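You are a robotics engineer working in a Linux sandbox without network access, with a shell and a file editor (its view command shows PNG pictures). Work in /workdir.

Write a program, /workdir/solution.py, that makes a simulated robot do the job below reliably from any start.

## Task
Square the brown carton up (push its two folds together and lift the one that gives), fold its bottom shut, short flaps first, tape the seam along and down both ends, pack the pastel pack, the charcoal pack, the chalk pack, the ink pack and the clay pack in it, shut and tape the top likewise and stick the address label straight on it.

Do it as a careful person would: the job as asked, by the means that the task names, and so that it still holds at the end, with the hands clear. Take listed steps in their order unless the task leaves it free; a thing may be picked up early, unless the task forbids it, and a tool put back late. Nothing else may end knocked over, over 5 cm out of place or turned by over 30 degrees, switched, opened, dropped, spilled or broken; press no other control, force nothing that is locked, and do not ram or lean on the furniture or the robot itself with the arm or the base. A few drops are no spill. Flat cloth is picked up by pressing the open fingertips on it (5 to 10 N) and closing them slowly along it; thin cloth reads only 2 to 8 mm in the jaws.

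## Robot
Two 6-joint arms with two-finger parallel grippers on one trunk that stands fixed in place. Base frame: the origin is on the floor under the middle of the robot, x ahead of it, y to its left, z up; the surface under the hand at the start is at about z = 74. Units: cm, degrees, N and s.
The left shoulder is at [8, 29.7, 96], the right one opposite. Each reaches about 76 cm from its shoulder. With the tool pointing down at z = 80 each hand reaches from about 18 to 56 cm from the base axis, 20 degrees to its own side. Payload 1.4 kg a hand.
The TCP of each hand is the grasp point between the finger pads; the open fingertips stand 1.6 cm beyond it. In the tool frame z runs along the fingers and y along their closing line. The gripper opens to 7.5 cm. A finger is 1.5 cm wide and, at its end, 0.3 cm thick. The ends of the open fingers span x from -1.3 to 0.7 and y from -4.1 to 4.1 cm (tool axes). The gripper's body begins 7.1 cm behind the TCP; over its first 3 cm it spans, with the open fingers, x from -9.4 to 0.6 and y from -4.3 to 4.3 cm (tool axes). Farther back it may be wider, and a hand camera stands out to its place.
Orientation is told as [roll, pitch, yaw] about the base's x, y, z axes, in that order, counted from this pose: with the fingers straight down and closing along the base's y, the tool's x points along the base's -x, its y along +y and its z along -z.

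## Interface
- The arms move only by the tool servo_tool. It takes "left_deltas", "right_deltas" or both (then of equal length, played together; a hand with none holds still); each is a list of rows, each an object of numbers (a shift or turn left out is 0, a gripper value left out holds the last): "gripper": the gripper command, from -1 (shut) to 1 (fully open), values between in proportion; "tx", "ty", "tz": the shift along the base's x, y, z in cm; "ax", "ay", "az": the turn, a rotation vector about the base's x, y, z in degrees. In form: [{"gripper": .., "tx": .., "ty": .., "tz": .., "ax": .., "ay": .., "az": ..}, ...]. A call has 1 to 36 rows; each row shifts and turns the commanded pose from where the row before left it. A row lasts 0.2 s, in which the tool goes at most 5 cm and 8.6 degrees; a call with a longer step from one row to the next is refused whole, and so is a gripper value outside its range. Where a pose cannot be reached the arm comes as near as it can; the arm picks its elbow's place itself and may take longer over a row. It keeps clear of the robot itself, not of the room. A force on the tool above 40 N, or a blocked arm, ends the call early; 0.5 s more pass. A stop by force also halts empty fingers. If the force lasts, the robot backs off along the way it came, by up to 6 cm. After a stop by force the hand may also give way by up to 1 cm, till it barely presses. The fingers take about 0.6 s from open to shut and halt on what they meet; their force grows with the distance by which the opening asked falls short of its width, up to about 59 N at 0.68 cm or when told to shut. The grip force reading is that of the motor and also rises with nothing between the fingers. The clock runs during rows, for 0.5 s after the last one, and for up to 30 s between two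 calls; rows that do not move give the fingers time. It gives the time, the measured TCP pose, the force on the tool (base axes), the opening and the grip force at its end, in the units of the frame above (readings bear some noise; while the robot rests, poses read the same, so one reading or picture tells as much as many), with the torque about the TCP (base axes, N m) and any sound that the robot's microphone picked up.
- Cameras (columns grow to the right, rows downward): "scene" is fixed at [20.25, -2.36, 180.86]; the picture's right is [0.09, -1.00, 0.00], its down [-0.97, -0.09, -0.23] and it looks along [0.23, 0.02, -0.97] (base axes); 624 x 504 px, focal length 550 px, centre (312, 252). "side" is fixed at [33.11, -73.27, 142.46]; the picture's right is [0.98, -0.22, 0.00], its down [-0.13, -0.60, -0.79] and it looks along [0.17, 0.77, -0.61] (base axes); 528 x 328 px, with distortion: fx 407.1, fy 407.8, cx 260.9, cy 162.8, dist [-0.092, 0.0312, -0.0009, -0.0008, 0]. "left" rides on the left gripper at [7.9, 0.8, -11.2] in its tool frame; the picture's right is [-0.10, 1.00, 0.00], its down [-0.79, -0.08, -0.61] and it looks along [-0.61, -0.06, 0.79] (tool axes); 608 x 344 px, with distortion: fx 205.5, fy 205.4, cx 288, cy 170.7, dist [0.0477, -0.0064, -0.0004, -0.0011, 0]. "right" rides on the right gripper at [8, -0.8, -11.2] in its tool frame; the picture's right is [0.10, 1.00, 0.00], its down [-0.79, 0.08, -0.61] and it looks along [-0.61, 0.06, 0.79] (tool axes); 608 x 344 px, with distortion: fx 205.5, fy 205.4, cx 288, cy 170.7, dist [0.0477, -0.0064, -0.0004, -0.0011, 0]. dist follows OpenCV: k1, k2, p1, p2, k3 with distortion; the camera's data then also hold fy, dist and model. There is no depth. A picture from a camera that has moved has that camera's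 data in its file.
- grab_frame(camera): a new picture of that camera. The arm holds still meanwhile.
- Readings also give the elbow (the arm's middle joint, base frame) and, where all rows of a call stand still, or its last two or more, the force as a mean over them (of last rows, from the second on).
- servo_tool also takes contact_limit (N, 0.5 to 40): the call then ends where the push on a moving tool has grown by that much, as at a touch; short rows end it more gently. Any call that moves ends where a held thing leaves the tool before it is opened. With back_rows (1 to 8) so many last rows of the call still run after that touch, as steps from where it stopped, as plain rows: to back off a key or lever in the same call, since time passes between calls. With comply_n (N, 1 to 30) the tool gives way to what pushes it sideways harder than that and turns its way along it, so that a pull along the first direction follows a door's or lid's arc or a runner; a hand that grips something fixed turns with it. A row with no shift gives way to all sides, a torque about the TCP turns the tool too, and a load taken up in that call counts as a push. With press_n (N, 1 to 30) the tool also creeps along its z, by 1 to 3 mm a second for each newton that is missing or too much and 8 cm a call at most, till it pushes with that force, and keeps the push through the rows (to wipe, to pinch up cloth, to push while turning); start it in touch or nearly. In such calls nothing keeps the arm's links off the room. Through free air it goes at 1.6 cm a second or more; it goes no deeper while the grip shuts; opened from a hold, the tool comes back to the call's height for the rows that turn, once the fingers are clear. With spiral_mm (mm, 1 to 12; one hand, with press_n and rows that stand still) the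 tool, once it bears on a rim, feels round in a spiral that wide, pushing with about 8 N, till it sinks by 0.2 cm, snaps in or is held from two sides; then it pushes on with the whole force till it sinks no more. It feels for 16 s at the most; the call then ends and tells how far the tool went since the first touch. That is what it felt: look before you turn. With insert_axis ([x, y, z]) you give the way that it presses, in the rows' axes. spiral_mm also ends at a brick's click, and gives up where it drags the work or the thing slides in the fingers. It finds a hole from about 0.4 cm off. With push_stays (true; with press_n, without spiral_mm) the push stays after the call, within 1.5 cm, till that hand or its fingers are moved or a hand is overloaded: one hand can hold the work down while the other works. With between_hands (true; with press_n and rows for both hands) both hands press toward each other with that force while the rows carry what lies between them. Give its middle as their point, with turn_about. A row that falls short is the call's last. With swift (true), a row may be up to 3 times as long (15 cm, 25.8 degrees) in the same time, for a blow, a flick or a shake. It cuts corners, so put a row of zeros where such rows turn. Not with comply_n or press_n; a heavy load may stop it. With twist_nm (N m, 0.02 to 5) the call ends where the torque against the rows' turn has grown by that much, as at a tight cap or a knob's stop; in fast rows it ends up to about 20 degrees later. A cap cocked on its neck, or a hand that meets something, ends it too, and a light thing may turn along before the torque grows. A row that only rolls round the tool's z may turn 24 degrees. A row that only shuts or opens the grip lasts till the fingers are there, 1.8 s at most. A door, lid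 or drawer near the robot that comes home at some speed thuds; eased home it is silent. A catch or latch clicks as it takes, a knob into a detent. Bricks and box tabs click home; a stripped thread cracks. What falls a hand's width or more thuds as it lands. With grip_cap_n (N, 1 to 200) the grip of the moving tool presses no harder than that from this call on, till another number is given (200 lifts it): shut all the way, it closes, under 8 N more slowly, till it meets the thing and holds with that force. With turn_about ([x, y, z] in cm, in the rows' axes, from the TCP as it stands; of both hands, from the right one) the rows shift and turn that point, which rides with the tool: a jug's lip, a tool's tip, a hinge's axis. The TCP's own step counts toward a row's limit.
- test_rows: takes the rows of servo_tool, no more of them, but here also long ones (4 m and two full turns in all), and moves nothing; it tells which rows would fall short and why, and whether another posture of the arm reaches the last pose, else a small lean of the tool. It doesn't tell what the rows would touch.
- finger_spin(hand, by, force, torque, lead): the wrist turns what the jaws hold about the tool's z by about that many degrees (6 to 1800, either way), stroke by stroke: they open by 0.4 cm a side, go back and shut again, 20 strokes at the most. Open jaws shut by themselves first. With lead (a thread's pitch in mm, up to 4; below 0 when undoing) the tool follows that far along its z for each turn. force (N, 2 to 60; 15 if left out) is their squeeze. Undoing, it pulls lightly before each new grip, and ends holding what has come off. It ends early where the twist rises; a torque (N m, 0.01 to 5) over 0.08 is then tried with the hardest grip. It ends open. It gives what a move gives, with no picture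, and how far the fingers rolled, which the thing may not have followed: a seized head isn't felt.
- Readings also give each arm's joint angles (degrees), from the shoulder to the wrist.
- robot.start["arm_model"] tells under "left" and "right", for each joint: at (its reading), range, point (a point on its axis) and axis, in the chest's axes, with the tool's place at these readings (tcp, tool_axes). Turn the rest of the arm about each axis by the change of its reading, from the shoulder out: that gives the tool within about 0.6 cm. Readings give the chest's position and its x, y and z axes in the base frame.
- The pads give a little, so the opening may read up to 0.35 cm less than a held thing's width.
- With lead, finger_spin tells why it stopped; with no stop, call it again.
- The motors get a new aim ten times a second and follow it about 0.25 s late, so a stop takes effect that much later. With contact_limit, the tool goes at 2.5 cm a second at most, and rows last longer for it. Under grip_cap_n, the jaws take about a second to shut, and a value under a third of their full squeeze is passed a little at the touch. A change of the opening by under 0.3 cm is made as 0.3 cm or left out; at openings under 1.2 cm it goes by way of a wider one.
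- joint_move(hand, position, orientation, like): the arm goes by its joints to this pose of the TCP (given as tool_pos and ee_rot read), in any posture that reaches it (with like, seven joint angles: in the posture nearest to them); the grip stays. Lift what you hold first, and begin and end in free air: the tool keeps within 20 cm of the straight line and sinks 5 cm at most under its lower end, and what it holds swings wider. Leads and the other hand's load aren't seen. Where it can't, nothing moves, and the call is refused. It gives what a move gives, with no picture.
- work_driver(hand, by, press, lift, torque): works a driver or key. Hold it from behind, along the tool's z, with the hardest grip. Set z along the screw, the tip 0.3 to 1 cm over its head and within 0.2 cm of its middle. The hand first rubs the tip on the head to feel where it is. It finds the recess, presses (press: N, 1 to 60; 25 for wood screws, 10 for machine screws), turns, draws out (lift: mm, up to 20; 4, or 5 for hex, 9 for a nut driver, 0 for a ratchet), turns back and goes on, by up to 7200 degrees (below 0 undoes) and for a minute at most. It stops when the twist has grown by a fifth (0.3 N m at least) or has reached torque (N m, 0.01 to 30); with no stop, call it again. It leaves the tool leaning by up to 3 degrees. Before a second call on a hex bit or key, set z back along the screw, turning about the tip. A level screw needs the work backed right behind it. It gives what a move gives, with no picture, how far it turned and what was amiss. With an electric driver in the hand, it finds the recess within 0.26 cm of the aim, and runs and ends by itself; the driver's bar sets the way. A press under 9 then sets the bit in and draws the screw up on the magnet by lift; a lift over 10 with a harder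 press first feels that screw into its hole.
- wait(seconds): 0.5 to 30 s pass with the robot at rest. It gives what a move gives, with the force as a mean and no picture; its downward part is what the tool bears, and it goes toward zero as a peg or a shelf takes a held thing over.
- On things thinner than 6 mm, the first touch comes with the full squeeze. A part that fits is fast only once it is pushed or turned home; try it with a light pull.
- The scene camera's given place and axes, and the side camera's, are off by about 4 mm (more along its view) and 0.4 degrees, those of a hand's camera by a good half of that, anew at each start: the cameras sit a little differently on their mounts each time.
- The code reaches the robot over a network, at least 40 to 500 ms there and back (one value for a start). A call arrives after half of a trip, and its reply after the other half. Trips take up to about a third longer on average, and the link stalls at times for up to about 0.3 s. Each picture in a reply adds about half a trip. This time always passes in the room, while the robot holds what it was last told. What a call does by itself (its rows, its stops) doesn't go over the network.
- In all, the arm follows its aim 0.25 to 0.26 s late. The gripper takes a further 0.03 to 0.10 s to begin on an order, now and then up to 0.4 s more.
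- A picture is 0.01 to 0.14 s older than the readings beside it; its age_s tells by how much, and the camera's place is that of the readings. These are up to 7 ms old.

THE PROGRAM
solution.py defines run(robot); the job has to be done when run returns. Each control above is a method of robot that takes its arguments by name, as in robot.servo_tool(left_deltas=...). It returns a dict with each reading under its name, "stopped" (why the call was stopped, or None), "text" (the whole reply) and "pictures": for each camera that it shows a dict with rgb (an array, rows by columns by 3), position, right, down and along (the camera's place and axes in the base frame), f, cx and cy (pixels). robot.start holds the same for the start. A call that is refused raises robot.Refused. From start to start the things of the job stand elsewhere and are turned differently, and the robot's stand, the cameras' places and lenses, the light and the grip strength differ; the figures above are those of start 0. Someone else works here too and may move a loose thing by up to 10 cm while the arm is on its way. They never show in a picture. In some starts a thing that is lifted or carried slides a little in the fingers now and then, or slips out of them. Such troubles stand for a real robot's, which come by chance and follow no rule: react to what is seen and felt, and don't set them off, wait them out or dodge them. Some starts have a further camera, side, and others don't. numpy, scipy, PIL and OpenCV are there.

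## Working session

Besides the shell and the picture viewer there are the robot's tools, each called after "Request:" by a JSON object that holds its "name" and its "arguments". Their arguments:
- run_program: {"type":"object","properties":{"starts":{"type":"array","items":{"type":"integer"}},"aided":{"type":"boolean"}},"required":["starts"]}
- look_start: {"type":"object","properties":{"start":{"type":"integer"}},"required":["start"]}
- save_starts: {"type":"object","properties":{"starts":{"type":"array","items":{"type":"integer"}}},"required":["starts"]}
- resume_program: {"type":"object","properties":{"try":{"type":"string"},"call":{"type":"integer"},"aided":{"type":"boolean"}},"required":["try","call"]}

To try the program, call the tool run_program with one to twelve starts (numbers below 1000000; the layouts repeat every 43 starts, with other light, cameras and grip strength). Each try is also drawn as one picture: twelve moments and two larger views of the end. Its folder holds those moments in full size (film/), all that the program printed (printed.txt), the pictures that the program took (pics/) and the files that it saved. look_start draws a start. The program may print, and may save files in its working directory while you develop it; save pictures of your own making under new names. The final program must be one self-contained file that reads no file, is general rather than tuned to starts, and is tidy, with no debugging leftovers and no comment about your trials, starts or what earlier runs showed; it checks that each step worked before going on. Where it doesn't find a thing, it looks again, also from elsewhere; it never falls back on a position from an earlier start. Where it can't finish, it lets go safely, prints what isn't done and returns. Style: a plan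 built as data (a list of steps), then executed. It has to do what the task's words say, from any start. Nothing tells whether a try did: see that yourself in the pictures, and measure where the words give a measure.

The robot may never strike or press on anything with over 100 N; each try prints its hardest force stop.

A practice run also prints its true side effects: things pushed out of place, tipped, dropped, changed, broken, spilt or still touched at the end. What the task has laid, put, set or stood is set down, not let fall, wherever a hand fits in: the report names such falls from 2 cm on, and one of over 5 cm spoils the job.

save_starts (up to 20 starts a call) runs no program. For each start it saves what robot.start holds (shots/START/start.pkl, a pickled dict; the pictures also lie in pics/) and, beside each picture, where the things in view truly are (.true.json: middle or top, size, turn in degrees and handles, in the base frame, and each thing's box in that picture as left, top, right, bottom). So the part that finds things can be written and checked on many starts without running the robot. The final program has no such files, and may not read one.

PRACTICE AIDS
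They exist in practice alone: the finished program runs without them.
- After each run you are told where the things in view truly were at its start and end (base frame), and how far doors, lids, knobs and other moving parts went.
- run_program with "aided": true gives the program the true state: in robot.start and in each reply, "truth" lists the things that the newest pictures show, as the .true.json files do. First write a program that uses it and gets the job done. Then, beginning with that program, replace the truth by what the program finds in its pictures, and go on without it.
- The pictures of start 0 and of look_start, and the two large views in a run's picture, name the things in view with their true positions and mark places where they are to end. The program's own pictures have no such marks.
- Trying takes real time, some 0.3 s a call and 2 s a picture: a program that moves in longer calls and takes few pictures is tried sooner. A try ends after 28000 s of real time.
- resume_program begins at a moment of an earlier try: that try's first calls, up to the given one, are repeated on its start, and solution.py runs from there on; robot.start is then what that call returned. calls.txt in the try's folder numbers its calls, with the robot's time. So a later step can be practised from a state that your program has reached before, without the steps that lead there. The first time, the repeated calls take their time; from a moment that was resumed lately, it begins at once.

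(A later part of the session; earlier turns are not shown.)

Request:
{"name": "resume_program", "arguments": {"try": "126_start2", "call": 130, "aided": false}}

```text
start 2: the program ran to its end; ended at 284 s after 22 calls; force stops 1, the hardest at 53 N; side effects: none; picture: runs/132_start2/film.png
truly, at the start (base frame, cm): brown carton middle [35.4, 7.2, 74.2], turned -86.0 degrees; pastel pack middle [27.0, 27.7, 75.2], turned -130.0 degrees; brown carton inside top [30.9, 7.0, 81.8], turned -86.0 degrees; charcoal pack middle [26.5, 37.1, 75.1], turned -88.0 degrees; chalk pack middle [54.3, 11.7, 75.4], turned -12.0 degrees; ink pack middle [40.9, 32.5, 76.0], turned 134.0 degrees; clay pack middle [53.9, 24.5, 75.2], turned 114.0 degrees; address label middle [60.7, -26.3, 81.5], turned -79.0 degrees; brown carton back bottom flap middle [27.4, -8.3, 75.1], turned to 0.0 degrees (shut 90.0, open 0.0); brown carton back wall middle [36.3, -7.7, 75.1], turned to 178.0 degrees (shut 90.0, open 0.0); brown carton front bottom flap middle [26.5, 6.7, 74.2], turned to 0.0 degrees (shut 90.0, open 0.0); brown carton right wall middle [36.5, -11.2, 74.4], turned to 2.0 degrees (shut 90.0, open 0.0); brown carton left bottom flap middle [26.7, 10.2, 74.8], turned to 0.0 degrees (shut 90.0, open 0.0); brown carton left wall middle [35.1, 10.8, 74.8], turned to 2.0 degrees (shut 90.0, open 0.0); brown carton back top flap middle [45.2, -7.2, 75.1], turned to 0.0 degrees (shut 90.0, open 0.0); brown carton left top flap middle [43.6, 11.3, 74.8], turned to 0.0 degrees (shut 90.0, open 0.0)
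truly, at the end (base frame, cm): brown carton middle [47.6, 3.0, 86.6], turned 105.0 degrees; pastel pack middle [27.0, 27.7, 75.2], turned -130.0 degrees; brown carton inside top [40.2, 1.1, 91.1], turned 105.0 degrees; charcoal pack middle [26.5, 37.1, 75.1], turned -88.0 degrees; chalk pack middle [57.1, 14.4, 75.4], turned -11.0 degrees; ink pack middle [40.9, 32.5, 76.0], turned 134.0 degrees; clay pack middle [53.9, 24.5, 75.2], turned 114.0 degrees; address label middle [60.7, -26.3, 81.5], turned -79.0 degrees; red tape gun middle [31.8, -37.9, 77.2], turned 53.0 degrees; brown carton left top flap middle [42.9, -9.6, 78.2], turned to 0.2 degrees (shut 90.0, open 0.0); brown carton left wall middle [42.9, -9.6, 86.6], turned to 88.8 degrees (shut 90.0, open 0.0); label feeder middle [63.2, -25.8, 77.7], turned -79.0 degrees; brown carton left bottom flap middle [42.9, -9.5, 95.1], turned to 1.4 degrees (shut 90.0, open 0.0); brown carton back bottom flap middle [32.7, -0.6, 95.5], turned to 0.5 degrees (shut 90.0, open 0.0); brown carton right bottom flap middle [37.3, 12.0, 95.1], turned to 0.7 degrees (shut 90.0, open 0.0); yellow t-shirt middle [43.1, -52.8, 77.2], its own corners (two of the hem, then the upper outer ends) [[43.9, -64.4, 74.2], [46.4, -50.5, 74.1], [38.4, -51.8, 74.1], [45.9, -56.8, 76.3]], the middle of its top edge [42.1, -60.8, 77.8], 20% lying open
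truly, parts that move: brown carton back bottom flap turns from 90 (shut) to 0 (open) degrees: 0 at the start, 0 to 0.5 on the way, 0.5 at the end; brown carton back wall turns from 90 (shut) to 0 (open) degrees: 178 at the start, 90.4 to 178 on the way, 91.2 at the end; brown carton front bottom flap turns from 90 (shut) to 0 (open) degrees: 0 at the start, -3 to 0 on the way, -3 at the end; brown carton right wall turns from 90 (shut) to 0 (open) degrees: 2 at the start, 2 to 89.6 on the way, 88.8 at the end; brown carton left bottom flap turns from 90 (shut) to 0 (open) degrees: 0 at the start, 0 to 5.9 on the way, 1.4 at the end; brown carton left wall turns from 90 (shut) to 0 (open) degrees: 2 at the start, 2 to 89.6 on the way, 88.8 at the end; brown carton back top flap turns from 90 (shut) to 0 (open) degrees: 0 at the start, 0 to 0 on the way, 0 at the end; brown carton left top flap turns from 90 (shut) to 0 (open) degrees: 0 at the start, 0 to 0.2 on the way, 0.2 at the end
```

```bash
cd /workdir; cut -c1-520 runs/132_start2/log.txt | sed -E 's/ +/ /g'
```

```text
 TEXT 131 taken
[131 t240] seek carton [ 39.5 -0.5 103.6 90.9] 
 TEXT 132 left joints allow a turn about the tool's z of: [180.0, -60.0]
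[133 t245] seek carton [ 39.5 -0.5 103.3 87.7] 
[137 t250] hold left 0.2 | c None yaw nan shear 90 
 TEXT 138 right joints allow a turn about the tool's z of: [120.0, -110.0]
[139] before r t256.6 p[ 43. -15.7 92.2] e[ 0.2 -0.5 0.7] r[-0. -1. -1.] m23 F[0.4 0.1 0.8] w0.0
[140] pushed 6 l t258.9 p[36.2 11.6 95.3] e[-0.5 1.2 0.4] r[3. 0. 0.] m35 F[-1.4 2.5 1.9] w0.25
[140] pushed 6 r t258.9 p[ 41.9 -10. 91. ] e[ 1. -2.5 -0.5] r[-4. -1. -1.] m24 F[ 3. -6. -0.1] w0.0
[141] pushed 7 l t260.0 p[36. 12.3 95.3] e[-0.6 1.8 0.4] r[4. 1. 0.] m35 F[-1.6 3.4 2.3] w0.25
[141] pushed 7 r t260.0 p[41.7 -9.3 91. ] e[ 0.9 -2.6 -0.5] r[-4. -1. -1.] m24 F[ 2.8 -5.4 -0.2] w0.0
[142] pushed 8 l t261.1 p[36. 12.4 95.3] e[-0.7 2. 0.4] r[5. 1. 0.] m35 F[-1. 3.8 3.8] w0.25
[142] pushed 8 r t261.1 p[41.6 -9. 90.9] e[ 1.1 -3.3 -0.6] r[-5. -1. -2.] m24 F[ 2.6 -7.8 1.6] w0.0
[143] pushed 10 l t262.2 p[35.7 13.3 95.2] e[-0.9 2.9 0.4] r[7. 2. 0.] m35 F[-1.9 4.8 2. ] w0.25
[143] pushed 10 r t262.2 p[41.2 -7.9 90.9] e[ 1. -3.4 -0.6] r[-5. -2. -2.] m23 F[ 0.5 -8.9 1.9] w0.0
[144] pushed 12 l t263.6 p[35.5 14. 95.2] e[-1.1 3.6 0.3] r[9. 2. 0.] m35 F[-0.9 6.9 2.1] w0.25
[144] pushed 12 r t263.6 p[40.9 -7. 90.8] e[ 1.1 -4.3 -0.7] r[-6. -2. -2.] m23 F[ 0.4 -12.1 1.9] w0.0
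[145] pushed 14 l t264.9 p[35.2 14.9 95.2] e[-1.4 4.4 0.3] r[11. 3. 1.] m35 F[-2.2 7.5 2.5] w0.25
[145] pushed 14 r t264.9 p[40.5 -5.9 90.9] e[ 1.1 -5. -0.6] r[-7. -2. -3.] m22 F[ -1.3 -13.2 1.6] w0.0
[146] end l t268.0 p[36.3 12.3 95.3] e[-0.3 1.8 0.4] r[4. 1. 0.] m35 F[-0.3 2.9 4.9] w0.25
[146] end r t268.0 p[ 42.3 -15.3 91.1] e[-0.5 -0.2 -0.4] r[-1. 0. -0.] m23 F[-0.7 1.1 -1. ] w0.0
 route right [151] clearance [ 4.5 4.4 4.2 4. 4.1 4.2 4.3 4.6 3.3 0.1 -1.4]
 !! [152] stopped in row 20 (right hand): the force on the tool passed its limit at 53 N (the readings are from after th
[152] l t284.2 p[11.3 11.1 99.5] e[0.3 0.1 0.5] r[-1. -1. 1.] m10 F[ 1.2 -0.6 -0.4] w5.02
[152] r t284.2 p[ 41.7 -28.1 81.8] e[ 30.7 18.9 -17.2] r[-41. -54. 74.] m9 F[ 1.5 -0.1 -0.5] w0.0
 TEXT 152 stops so far: 1, the hardest at 53 N
 TEXT 152 stopped in row 20 (right hand): the force on the tool passed its limit at 53 N (the readings are from after the stop); the commanded pose is now the measured one
Traceback (most recent call last):
 File "/workdir/dev/dv.py", line 63, in logged
 try: yield
 ^^^^^
 File "solution.py", line 31, in run
 g.travel('right',shifted(p,5*Z),hold=1); g.show('right','over')
 ~~~~~~~~^^^^^^^^^^^^^^^^^^^^^^^^^^^^^^^
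 File "/workdir/parts/p1_motion.py", line 329, in travel
 raise Failed(f"the move was stopped: {stop}")
dv.Failed: the move was stopped: stopped in row 20 (right hand): the force on the tool passed its limit at 53 N (the readings are from after the stop); the commanded pose is now the measured one
```

```bash
cd /workdir; wc -l parts/*; cat parts/p0*; cat parts/p1*
```

```text
    97 parts/p0_head.py
   331 parts/p1_motion.py
   148 parts/p2_sight.py
   183 parts/p3_things.py
   224 parts/p4_job.py
   307 parts/p5_square.py
   304 parts/p6_flaps.py
   273 parts/p7_tape.py
   219 parts/p8_packs.py
   195 parts/p9_plan.py
  2281 total
"""Squares up, tapes, packs, shuts and labels the brown carton.

Lengths are in cm, angles in degrees and forces in N, in the robot's base frame.
A pose is a pair (point, rotation matrix).
"""
import re
from contextlib import suppress

import cv2
import numpy as np
from scipy.ndimage import distance_transform_edt, map_coordinates
from scipy.optimize import minimize
from scipy.spatial.transform import Rotation

X, Y, Z = np.eye(3)
DOWN = np.diag([-1.0, 1.0, -1.0])
SIDE = {"left": 1, "right": -1}
UNMOVED = (np.zeros(3), np.eye(3))
TABLE = 74.0


class Failed(Exception):
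    """A step did not work. It tells how many steps back the work has to be taken up again."""

    def __init__(self, words, back=0):
        super().__init__(words)
        self.back = back


def vec(*values):
    return np.array(values, float)


def norm(v):
    return np.linalg.norm(v, axis=-1)


def unit(v):
    return v / norm(v)[..., None]


def sin(degrees):
    return np.sin(np.radians(degrees))


def cos(degrees):
    return np.cos(np.radians(degrees))


def heading(v):
    return np.degrees(np.arctan2(v[..., 1], v[..., 0]))


def wrap(degrees, period=360):
    return (degrees + period / 2) % period - period / 2


def turn(axis, degrees):
    return Rotation.from_rotvec(np.multiply.outer(np.radians(degrees), unit(axis))).as_matrix()


def turn_between(a, b):
    return Rotation.from_matrix(b @ a.T).as_rotvec(degrees=True)


def frame(z, x):
    """The rotation whose z axis is z and whose x axis is nearest to x."""
    z = unit(z)
    y = unit(np.cross(z, x))
    return np.stack([np.cross(y, z), y, z], -1)


def at_height(point, z):
    return vec(point[0], point[1], z)


def shifted(pose, by):
    return pose[0] + by, pose[1]


def backed(pose, by):
    """The pose drawn back along its fingers."""
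    return pose[0] - by * pose[1][:, 2], pose[1]


def compose(outer, inner):
    return outer[0] + outer[1] @ inner[0], outer[1] @ inner[1]


def undo(pose):
    return -pose[0] @ pose[1], pose[1].T


def placing(spot, point, rotation):
    """The pose that puts a spot given in tool axes on a point."""
    return point - rotation @ spot, rotation


# ---------------------------------------------------------------- the arms

UPPER_ARM, FOREARM, WRIST, HAND, HAND_OFFSET, ELBOW_KINK = 26.4, 25.22, 7.4, 16.63, 4.4, 13.76
JOINT_LOW, JOINT_HIGH = vec(-148, -88, 27, -88, 2, -118), vec(173, 118, 175, 88, 178, 118)
JOINT_STIFFNESS = vec(80, 80, 80, 10, 10, 10) * 100
OPEN, NO_LOAD, OUT_OF_REACH = 7.5, np.zeros((0, 4)), "out of reach"


def arm_base(hand):
    return vec(6, 30 * SIDE[hand], 96)


def forward(hand, q):
    """Tool point, tool axes and the chain shoulder, elbow, wrist, hand for joint angles (..., 6)."""
    s = SIDE[hand]
    q1, q2, q3, q4, q5, q6 = (q[..., i, None] for i in range(6))
    out = cos(q1) * X - s * sin(q1) * Y
    side = np.cross(Z, out)
    shoulder = arm_base(hand) + 2 * out
    elbow = shoulder + UPPER_ARM * (sin(q2) * out + cos(q2) * Z)
    wrist = elbow + FOREARM * (sin(q2 + q3 - ELBOW_KINK) * out + cos(q2 + q3 - ELBOW_KINK) * Z)
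    link = sin(q2 + q3 + q4) * out + cos(q2 + q3 + q4) * Z
    root = wrist + WRIST * link
    z = sin(q5) * link - s * cos(q5) * side
    across = sin(q5) * side + s * cos(q5) * link
    y = cos(q6) * across - s * sin(q6) * np.cross(z, across)
    x = np.cross(y, z)
    return root + HAND * z + HAND_OFFSET * x, np.stack([x, y, z], -1), (shoulder, elbow, wrist, root)


def inverse(hand, point, rotation):
    """Joint angles for poses, and their margin in degrees; an arm near full stretch has little margin, too."""
    s = SIDE[hand]
    x, y, z = (rotation[..., i] for i in range(3))
    d = point - HAND * z - HAND_OFFSET * x - arm_base(hand)
    out = unit(d * (1, 1, 0))
    side = np.cross(Z, out)
    swing = np.degrees(np.arcsin(np.clip((z * side).sum(-1), -1, 1)))
    pitch = np.degrees(np.arctan2(-z[..., 2], (z * out).sum(-1)))
    link = cos(pitch)[..., None] * out - sin(pitch)[..., None] * Z
    u, v = (d * out).sum(-1) - 2 - WRIST * cos(pitch), d[..., 2] + WRIST * sin(pitch)
    span = np.hypot(u, v)
    bend = np.degrees(np.arccos(np.clip((span ** 2 - UPPER_ARM ** 2 - FOREARM ** 2) / (2 * UPPER_ARM * FOREARM), -1, cos(14.5))))
    q2 = np.degrees(np.arctan2(u, v) - np.arctan2(FOREARM * sin(bend), UPPER_ARM + FOREARM * cos(bend)))
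    q3 = bend + ELBOW_KINK
    across = cos(swing)[..., None] * side - sin(swing)[..., None] * link
    roll = np.degrees(np.arctan2((np.cross(across, y) * z).sum(-1), (across * y).sum(-1)))
    q = np.stack([-s * heading(d), q2, q3, pitch - q2 - q3 + 90, 90 + s * swing, -s * roll], -1)
    slack = UPPER_ARM + FOREARM - span
    return q, np.minimum(np.minimum(q - JOINT_LOW, JOINT_HIGH - q).min(-1), 2.5 * (slack - 0.4))


def stacked(poses):
    return np.array([pose[0] for pose in poses]), np.array([pose[1] for pose in poses])


def truly(hand, q, errors):
    """The pose of an arm that reads these joint angles, given the errors of its six joints and of its place."""
    return shifted(forward(hand, q + errors[:6]), errors[6:])


def told(hand, points, rotations, errors):
    """The joint angles that an arm with these errors reads at true poses."""
    return inverse(hand, points - errors[6:], rotations)[0] - errors[:6]


def commands(hand, poses, errors):
    """What to ask of an arm with these errors; at a joint's limit, the tool's turn gives way."""
    points, rotations = stacked(poses)
    for _ in range(3):
        q = np.clip(told(hand, points, rotations, errors), JOINT_LOW + 1, JOINT_HIGH - 1)
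        rotations = truly(hand, q, errors)[1]
    return list(zip(*forward(hand, q)[:2]))


def pushing(hand, pose, spot, force):
    """The aim with which the soft joints bring a spot of the tool to bear with this force at this pose."""
    q = inverse(hand, *pose)[0]
    point, rotation, _ = forward(hand, q + np.vstack([np.zeros(6), 0.01 * np.eye(6)]))
    spots = point + rotation @ spot
    torque = (spots[1:] - spots[0]) @ force / np.radians(0.01)
    return forward(hand, np.clip(q + np.degrees(torque / JOINT_STIFFNESS), JOINT_LOW + 1, JOINT_HIGH - 1))[:2]


def bearing(hand, spot, point, rotation, force):
    """The aim with which a spot of the tool bears on a point with this force."""
    return pushing(hand, placing(spot, point, rotation), spot, force)


def hand_balls(width):
    """Balls (x, y, z, radius) in tool axes that fill the gripper and its camera."""
    finger = [(-0.3, 0.2, 1.0, 0.6), (-0.6, 0.3, -0.8, 1.0), (-2.2, 0.3, -1.0, 0.7), (-0.8, 0.7, -3.2, 1.3),
              (-3.8, 0.5, -3.4, 1.2), (-1.0, 0.9, -5.8, 1.5), (-4.0, 0.8, -5.8, 1.5), (-6.6, 0.6, -6.0, 1.3)]
    balls = [(x, s * (y + width / 2), z, r) for x, y, z, r in finger for s in (-1, 1)]
    balls += [(x, y, -8.8, 1.8) for x in (-1.2, -4.4, -7.6) for y in (-3, 0, 3)]
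    balls += [(-4.4, 0, -12.5, 3.3), (1.5, 0, -12, 1.0), (4.5, 0, -12, 1.0), (8.5, 0, -12.2, 2.0)]
    return np.array(balls)


def arm_balls(hand, q, balls):
    """Centres (..., n, 3) and radii (n) of the balls of a whole arm."""
    point, rotation, (shoulder, elbow, wrist, root) = forward(hand, q)
    motor = root + 5.2 * np.cross(unit(root - wrist), unit(np.cross(Z, wrist - arm_base(hand))))
    links = [elbow + f * (wrist - elbow) for f in (0, 0.25, 0.5, 0.75, 1)] + [root, motor, (shoulder + elbow) / 2]
    tool = point[..., None, :] + balls[:, :3] @ np.swapaxes(rotation, -1, -2)
    return np.concatenate([np.stack(links, -2), tool], -2), np.r_[5, 4, 3.6, 3.6, 4, 4, 3.4, 4.5, balls[:, 3]]


def block(centre, half, rotation=np.eye(3)):
    return vec(*centre), rotation, vec(*half)


def block_distance(solid, points):
    centre, rotation, half = solid
    d = np.abs((points - centre) @ rotation) - half
    return norm(np.maximum(d, 0)) + np.minimum(d.max(-1), 0)


BODY = {"body plate": block((-4, 0, 82.5), (20.5, 45, 3.7)), "body mast": block((-4.4, 0, 130), (2.5, 2.5, 45)),
        **{f"body {hand}": block(arm_base(hand) - 4 * Z, (5, 4.5, 7.2)) for hand in SIDE}}


def body_gap(hand, q, balls):
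    """The least gap between an arm and the robot's body, or between its hand and its own upper arm."""
    centres, radii = arm_balls(hand, q, balls)
    shoulder, elbow = (point[..., None, :] for point in forward(hand, q)[2][:2])
    tool = centres[..., -len(balls):, :] - shoulder
    share = np.clip((tool * (elbow - shoulder)).sum(-1, keepdims=True) / UPPER_ARM ** 2, 0, 1)
    gaps = [block_distance(solid, centres) - radii for solid in BODY.values()]
    return np.concatenate(gaps + [norm(tool - share * (elbow - shoulder)) - balls[:, 3] - 3.3], -1).min(-1)


def part_way(a, b, share):
    return a[0] + share * (b[0] - a[0]), Rotation.from_rotvec(share * turn_between(a[1], b[1]), degrees=True).as_matrix() @ a[1]


def paced(hand, way):
    """A pose for each row of a way through four sets of joint angles, slower at its ends."""
    f = np.linspace(0, 3, 241)
    q = np.array([np.interp(f, range(4), joint) for joint in way.T]).T
    points, rotations, _ = forward(hand, q)
    spins = Rotation.from_matrix(rotations[1:] @ np.swapaxes(rotations[:-1], 1, 2)).magnitude()
    rows = np.max([norm(np.diff(points, axis=0)) / 4.6, np.degrees(spins) / 8, np.abs(np.diff(q, axis=0)).max(1) / 10], 0)
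    rows = np.r_[0, np.cumsum(rows * np.interp(f[1:], (0, 0.3, 2.6, 3), (1.6, 1, 1, 1.8)) + 1e-6)]
    marks = np.interp(np.linspace(0, rows[-1], int(rows[-1]) + 2)[1:], rows, f)
    return list(zip(*forward(hand, np.array([np.interp(marks, range(4), joint) for joint in way.T]).T)[:2]))


class Rig:
    """Moves the arms, and knows what they must keep clear of."""

    def __init__(self, robot):
        self.robot, self.reading, self.sounds = robot, robot.start, ""
        self.adrift = set()
        self.errors = dict.fromkeys(SIDE, np.zeros(9))
        self.aim, self.asked = ({hand: self.read_pose(hand) for hand in SIDE} for _ in range(2))
        self.held, self.load = dict.fromkeys(SIDE), dict.fromkeys(SIDE, NO_LOAD)
        self.solids = {"table": block((80, 0, TABLE - 5), (70, 120, 5)), **BODY}
        self.random = np.random.default_rng(0)

    def read_pose(self, hand):
        rotation = Rotation.from_euler("xyz", self.reading[hand + "_ee_rot"], degrees=True).as_matrix()
        return vec(*self.reading[hand + "_tool_pos"]), rotation @ DOWN

    def corrected(self, hand, pose):
        return truly(hand, inverse(hand, *pose)[0], self.errors[hand])

    def pose(self, hand):
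        return self.corrected(hand, self.read_pose(hand))

    def spot(self, hand, spot):
        point, rotation = self.pose(hand)
        return point + rotation @ spot

    def width(self, hand):
        return self.reading[hand + "_width"]

    def force(self, hand):
        return vec(*self.reading[hand + "_force"])

    def hold(self, hand, name, balls=NO_LOAD):
        """Keeps what a hand carries, and its bulk as balls in tool axes."""
        self.held[hand], self.load[hand] = name, balls

    def call(self, control, **arguments):
        reply = getattr(self.robot, control)(**arguments)
        self.sounds += "".join(line for line in reply["text"].splitlines() if "heard" in line)
        if "left_tool_pos" in reply:
            self.reading = reply
        return reply

    def wait(self, seconds):
        self.call("wait", seconds=seconds)

    def rows(self, hand, path):
        """The rows that lead a hand through poses, and what it has been asked after each."""
        rows, asked = [], [self.asked[hand]]
        for pose in commands(hand, path, self.errors[hand]):
            shift, spin = pose[0] - asked[-1][0], turn_between(asked[-1][1], pose[1])
            share = 1 / max(1, norm(shift) / 4.95, norm(spin) / 8.5)
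            rows.append(dict(zip(("tx", "ty", "tz", "ax", "ay", "az"), (share * np.r_[shift, spin]).round(4).tolist())))
            asked.append(part_way(asked[-1], pose, share))
        return rows, asked[1:]

    def play(self, paths, widths=None, hold=0, may_stop=False, **options):
        """Runs the hands through lists of poses, a row each. Where they may stop, it tells why they did.

        A hand goes on where it grazes the edge of its reach, and where a thing that it only pushed leaves its open fingers.
        """
        count, done, lost = max(len(path) for path in paths.values()) + hold, 0, 0
        paths = {hand: path + path[-1:] * (count - len(path)) for hand, path in paths.items()}
        while done < count:
            parts = {hand: self.rows(hand, path[done:done + 36]) for hand, path in paths.items()}
            for hand, width in (widths or {}).items():
                parts[hand][0][0]["gripper"] = float(np.clip(2 * width / OPEN - 1, -1, 1))
            reply = self.call("servo_tool", **{hand + "_deltas": rows for hand, (rows, _) in parts.items()}, **options)
            short = re.search(r"(left|right) hand out of reach.*?row (\d+):.*?short by ([\d.]+) cm and ([\d.]+)", reply["text"])
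            played, stop = int(short[2]) if short else min(36, count - done), reply["stopped"]
            done += played
            for hand, (_, asked) in parts.items():
                self.aim[hand], self.asked[hand] = paths[hand][done - 1], asked[played - 1]
            if short and not stop:
                self.adrift.add(short[1])
                lost += float(short[3]) + float(short[4]) / 5 + 0.2
                stop = OUT_OF_REACH if lost > 3 or "other arm" in short[0] else None
            if stop:
                self.adrift.update(paths)
                for hand in paths:
                    self.aim[hand], self.asked[hand] = self.pose(hand), self.read_pose(hand)
                gone = re.search(r"row (\d+) \((left|right) hand\): the held thing left", stop)
                if gone and not self.held[gone[2]] and self.width(gone[2]) > 1:
                    done -= max(played - int(gone[1]), 1)
                elif may_stop:
                    return stop
                else:
                    raise Failed(f"the move was stopped: {stop}")
        return None

    def rejoin(self, hand):
        """Brings a hand that was stopped or has fallen short back to where it was asked to be, if it is in free air."""
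        if hand in self.adrift and self.clearance(hand, inverse(hand, *self.aim[hand])[0]) > 2:
            point, rotation = self.asked[hand]
            with suppress(self.robot.Refused):
                self.call("joint_move", hand=hand, position=point.tolist(), like=self.reading[hand + "_joint angles"],
                          orientation=Rotation.from_matrix(rotation @ DOWN).as_euler("xyz", degrees=True).tolist())
                self.adrift.remove(hand)

    def follow(self, ways, speed=3.0, spin=7.0, **options):
        """Moves the hands together on straight lines through lists of poses."""
        paths = {hand: [self.aim[hand]] for hand in ways}
        for goals in zip(*ways.values()):
            count = 1
            for hand, goal in zip(ways, goals):
                last = paths[hand][-1]
                joints = np.abs(inverse(hand, *goal)[0] - inverse(hand, *last)[0]).max()
                count = max(count, norm(goal[0] - last[0]) / speed, norm(turn_between(last[1], goal[1])) / spin, joints / 9)
            for hand, goal in zip(ways, goals):
                last = paths[hand][-1]
                paths[hand] += [part_way(last, goal, share) for share in np.linspace(0, 1, int(count + 1.9999))[1:]]
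        return self.play({hand: path[1:] for hand, path in paths.items()}, **options)

    def line(self, hand, *poses, width=None, **options):
        return self.follow({hand: poses}, widths=None if width is None else {hand: width}, **options)

    def shift(self, hand, by, **options):
        return self.line(hand, shifted(self.aim[hand], by), **options)

    def grip(self, hand, width, **options):
        if self.line(hand, self.aim[hand], width=width, hold=3, may_stop=True, **options):
            self.wait(0.5)

    def settle(self, hand, point, within=0.2, tries=2):
        """Takes out what friction and load leave between the tool and a point."""
        for _ in range(tries):
            error = point - self.pose(hand)[0]
            if norm(error) > within:
                self.shift(hand, error, hold=1)

    def clearance(self, hand, q, width=None, ignore=(), other=True):
        """The least gap between an arm, with its load, and the solids and the other arm."""
        balls = np.vstack([hand_balls(self.width(hand) if width is None else width), self.load[hand]])
        centres, radii = arm_balls(hand, q, balls)
        gaps = [(block_distance(solid, centres) - radii).min(-1) for name, solid in self.solids.items()
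                if not name.startswith(ignore)]
        gaps.append(body_gap(hand, told(hand, *forward(hand, q)[:2], self.errors[hand]), balls[:len(hand_balls(0))]) - 0.7)
        if other:
            far = "right" if hand == "left" else "left"
            balls = np.vstack([hand_balls(self.width(far)), self.load[far]])
            others, sizes = arm_balls(far, inverse(far, *self.pose(far))[0], balls)
            squares = (centres ** 2).sum(-1)[..., None] + (others ** 2).sum(-1) - 2 * centres @ others.T
            gaps.append((np.sqrt(np.maximum(squares, 0)) - radii[:, None] - sizes).min((-1, -2)) - 3.5)
        return np.min(gaps, 0)

    def route(self, hand, goal, width):
        """Joint angles through which an arm gets to a pose with room to spare."""
        (start, _), (end, margin) = inverse(hand, *self.aim[hand]), inverse(hand, *goal)
        if margin < 0:
            raise Failed(f"the {hand} arm cannot reach {goal[0].round()}")
        ends = self.clearance(hand, np.array([start, end]), width)
        f = np.linspace(0, 1, 25)
        wanted = np.minimum(3, np.minimum(ends[0] - 0.3 + 8 * f, ends[1] - 0.3 + 8 * (1 - f)))
        mix = np.array([np.interp(f, (0, 1 / 3, 2 / 3, 1), row) for row in np.eye(4)]).T
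        best, cost, spread = start + np.linspace(0, 1, 4)[:, None] * (end - start), np.inf, 0
        for spread in (0, 15, 25, 25, 15, 30, 10, 20, 10, 30, 10, 5):
            ways = best + np.zeros((60 if spread else 1, 1, 1))
            ways[:, 1:3] += spread * self.random.normal(size=(len(ways), 1, 6)) * (0.7, 1, 1, 1, 1, 0.5)
            ways[:, 1:3] += spread * self.random.normal(size=(len(ways), 2, 6)) * 0.4
            ways[:, 1:3] = np.clip(ways[:, 1:3], JOINT_LOW + (5, 60, 32, 2, 8, 0), JOINT_HIGH - (5, 5, 4, 2, 8, 0))
            lack = np.maximum(wanted - self.clearance(hand, mix @ ways, width), 0).max(-1)
            costs = 400 * lack + np.abs(np.diff(ways, axis=1)).max(-1).sum(-1)
            if costs.min() < cost:
                best, cost, short = ways[costs.argmin()], costs.min(), lack[costs.argmin()]
            if short < 0.2:
                break
        if short > 2:
            raise Failed(f"the {hand} arm finds no free way to {goal[0].round()}")
        return best

    def travel(self, hand, goal, width=None, hold=0):
        """Moves a hand through free air, round what is in the way."""
        for _ in range(3):
            self.rejoin(hand)
            way = self.route(hand, goal, None if width is None else max(width, self.width(hand)))
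            stop = self.play({hand: paced(hand, way)}, None if width is None else {hand: width}, hold, may_stop=True)
            if stop != OUT_OF_REACH:
                break
        if stop:
            raise Failed(f"the move was stopped: {stop}")
        self.rejoin(hand)
```

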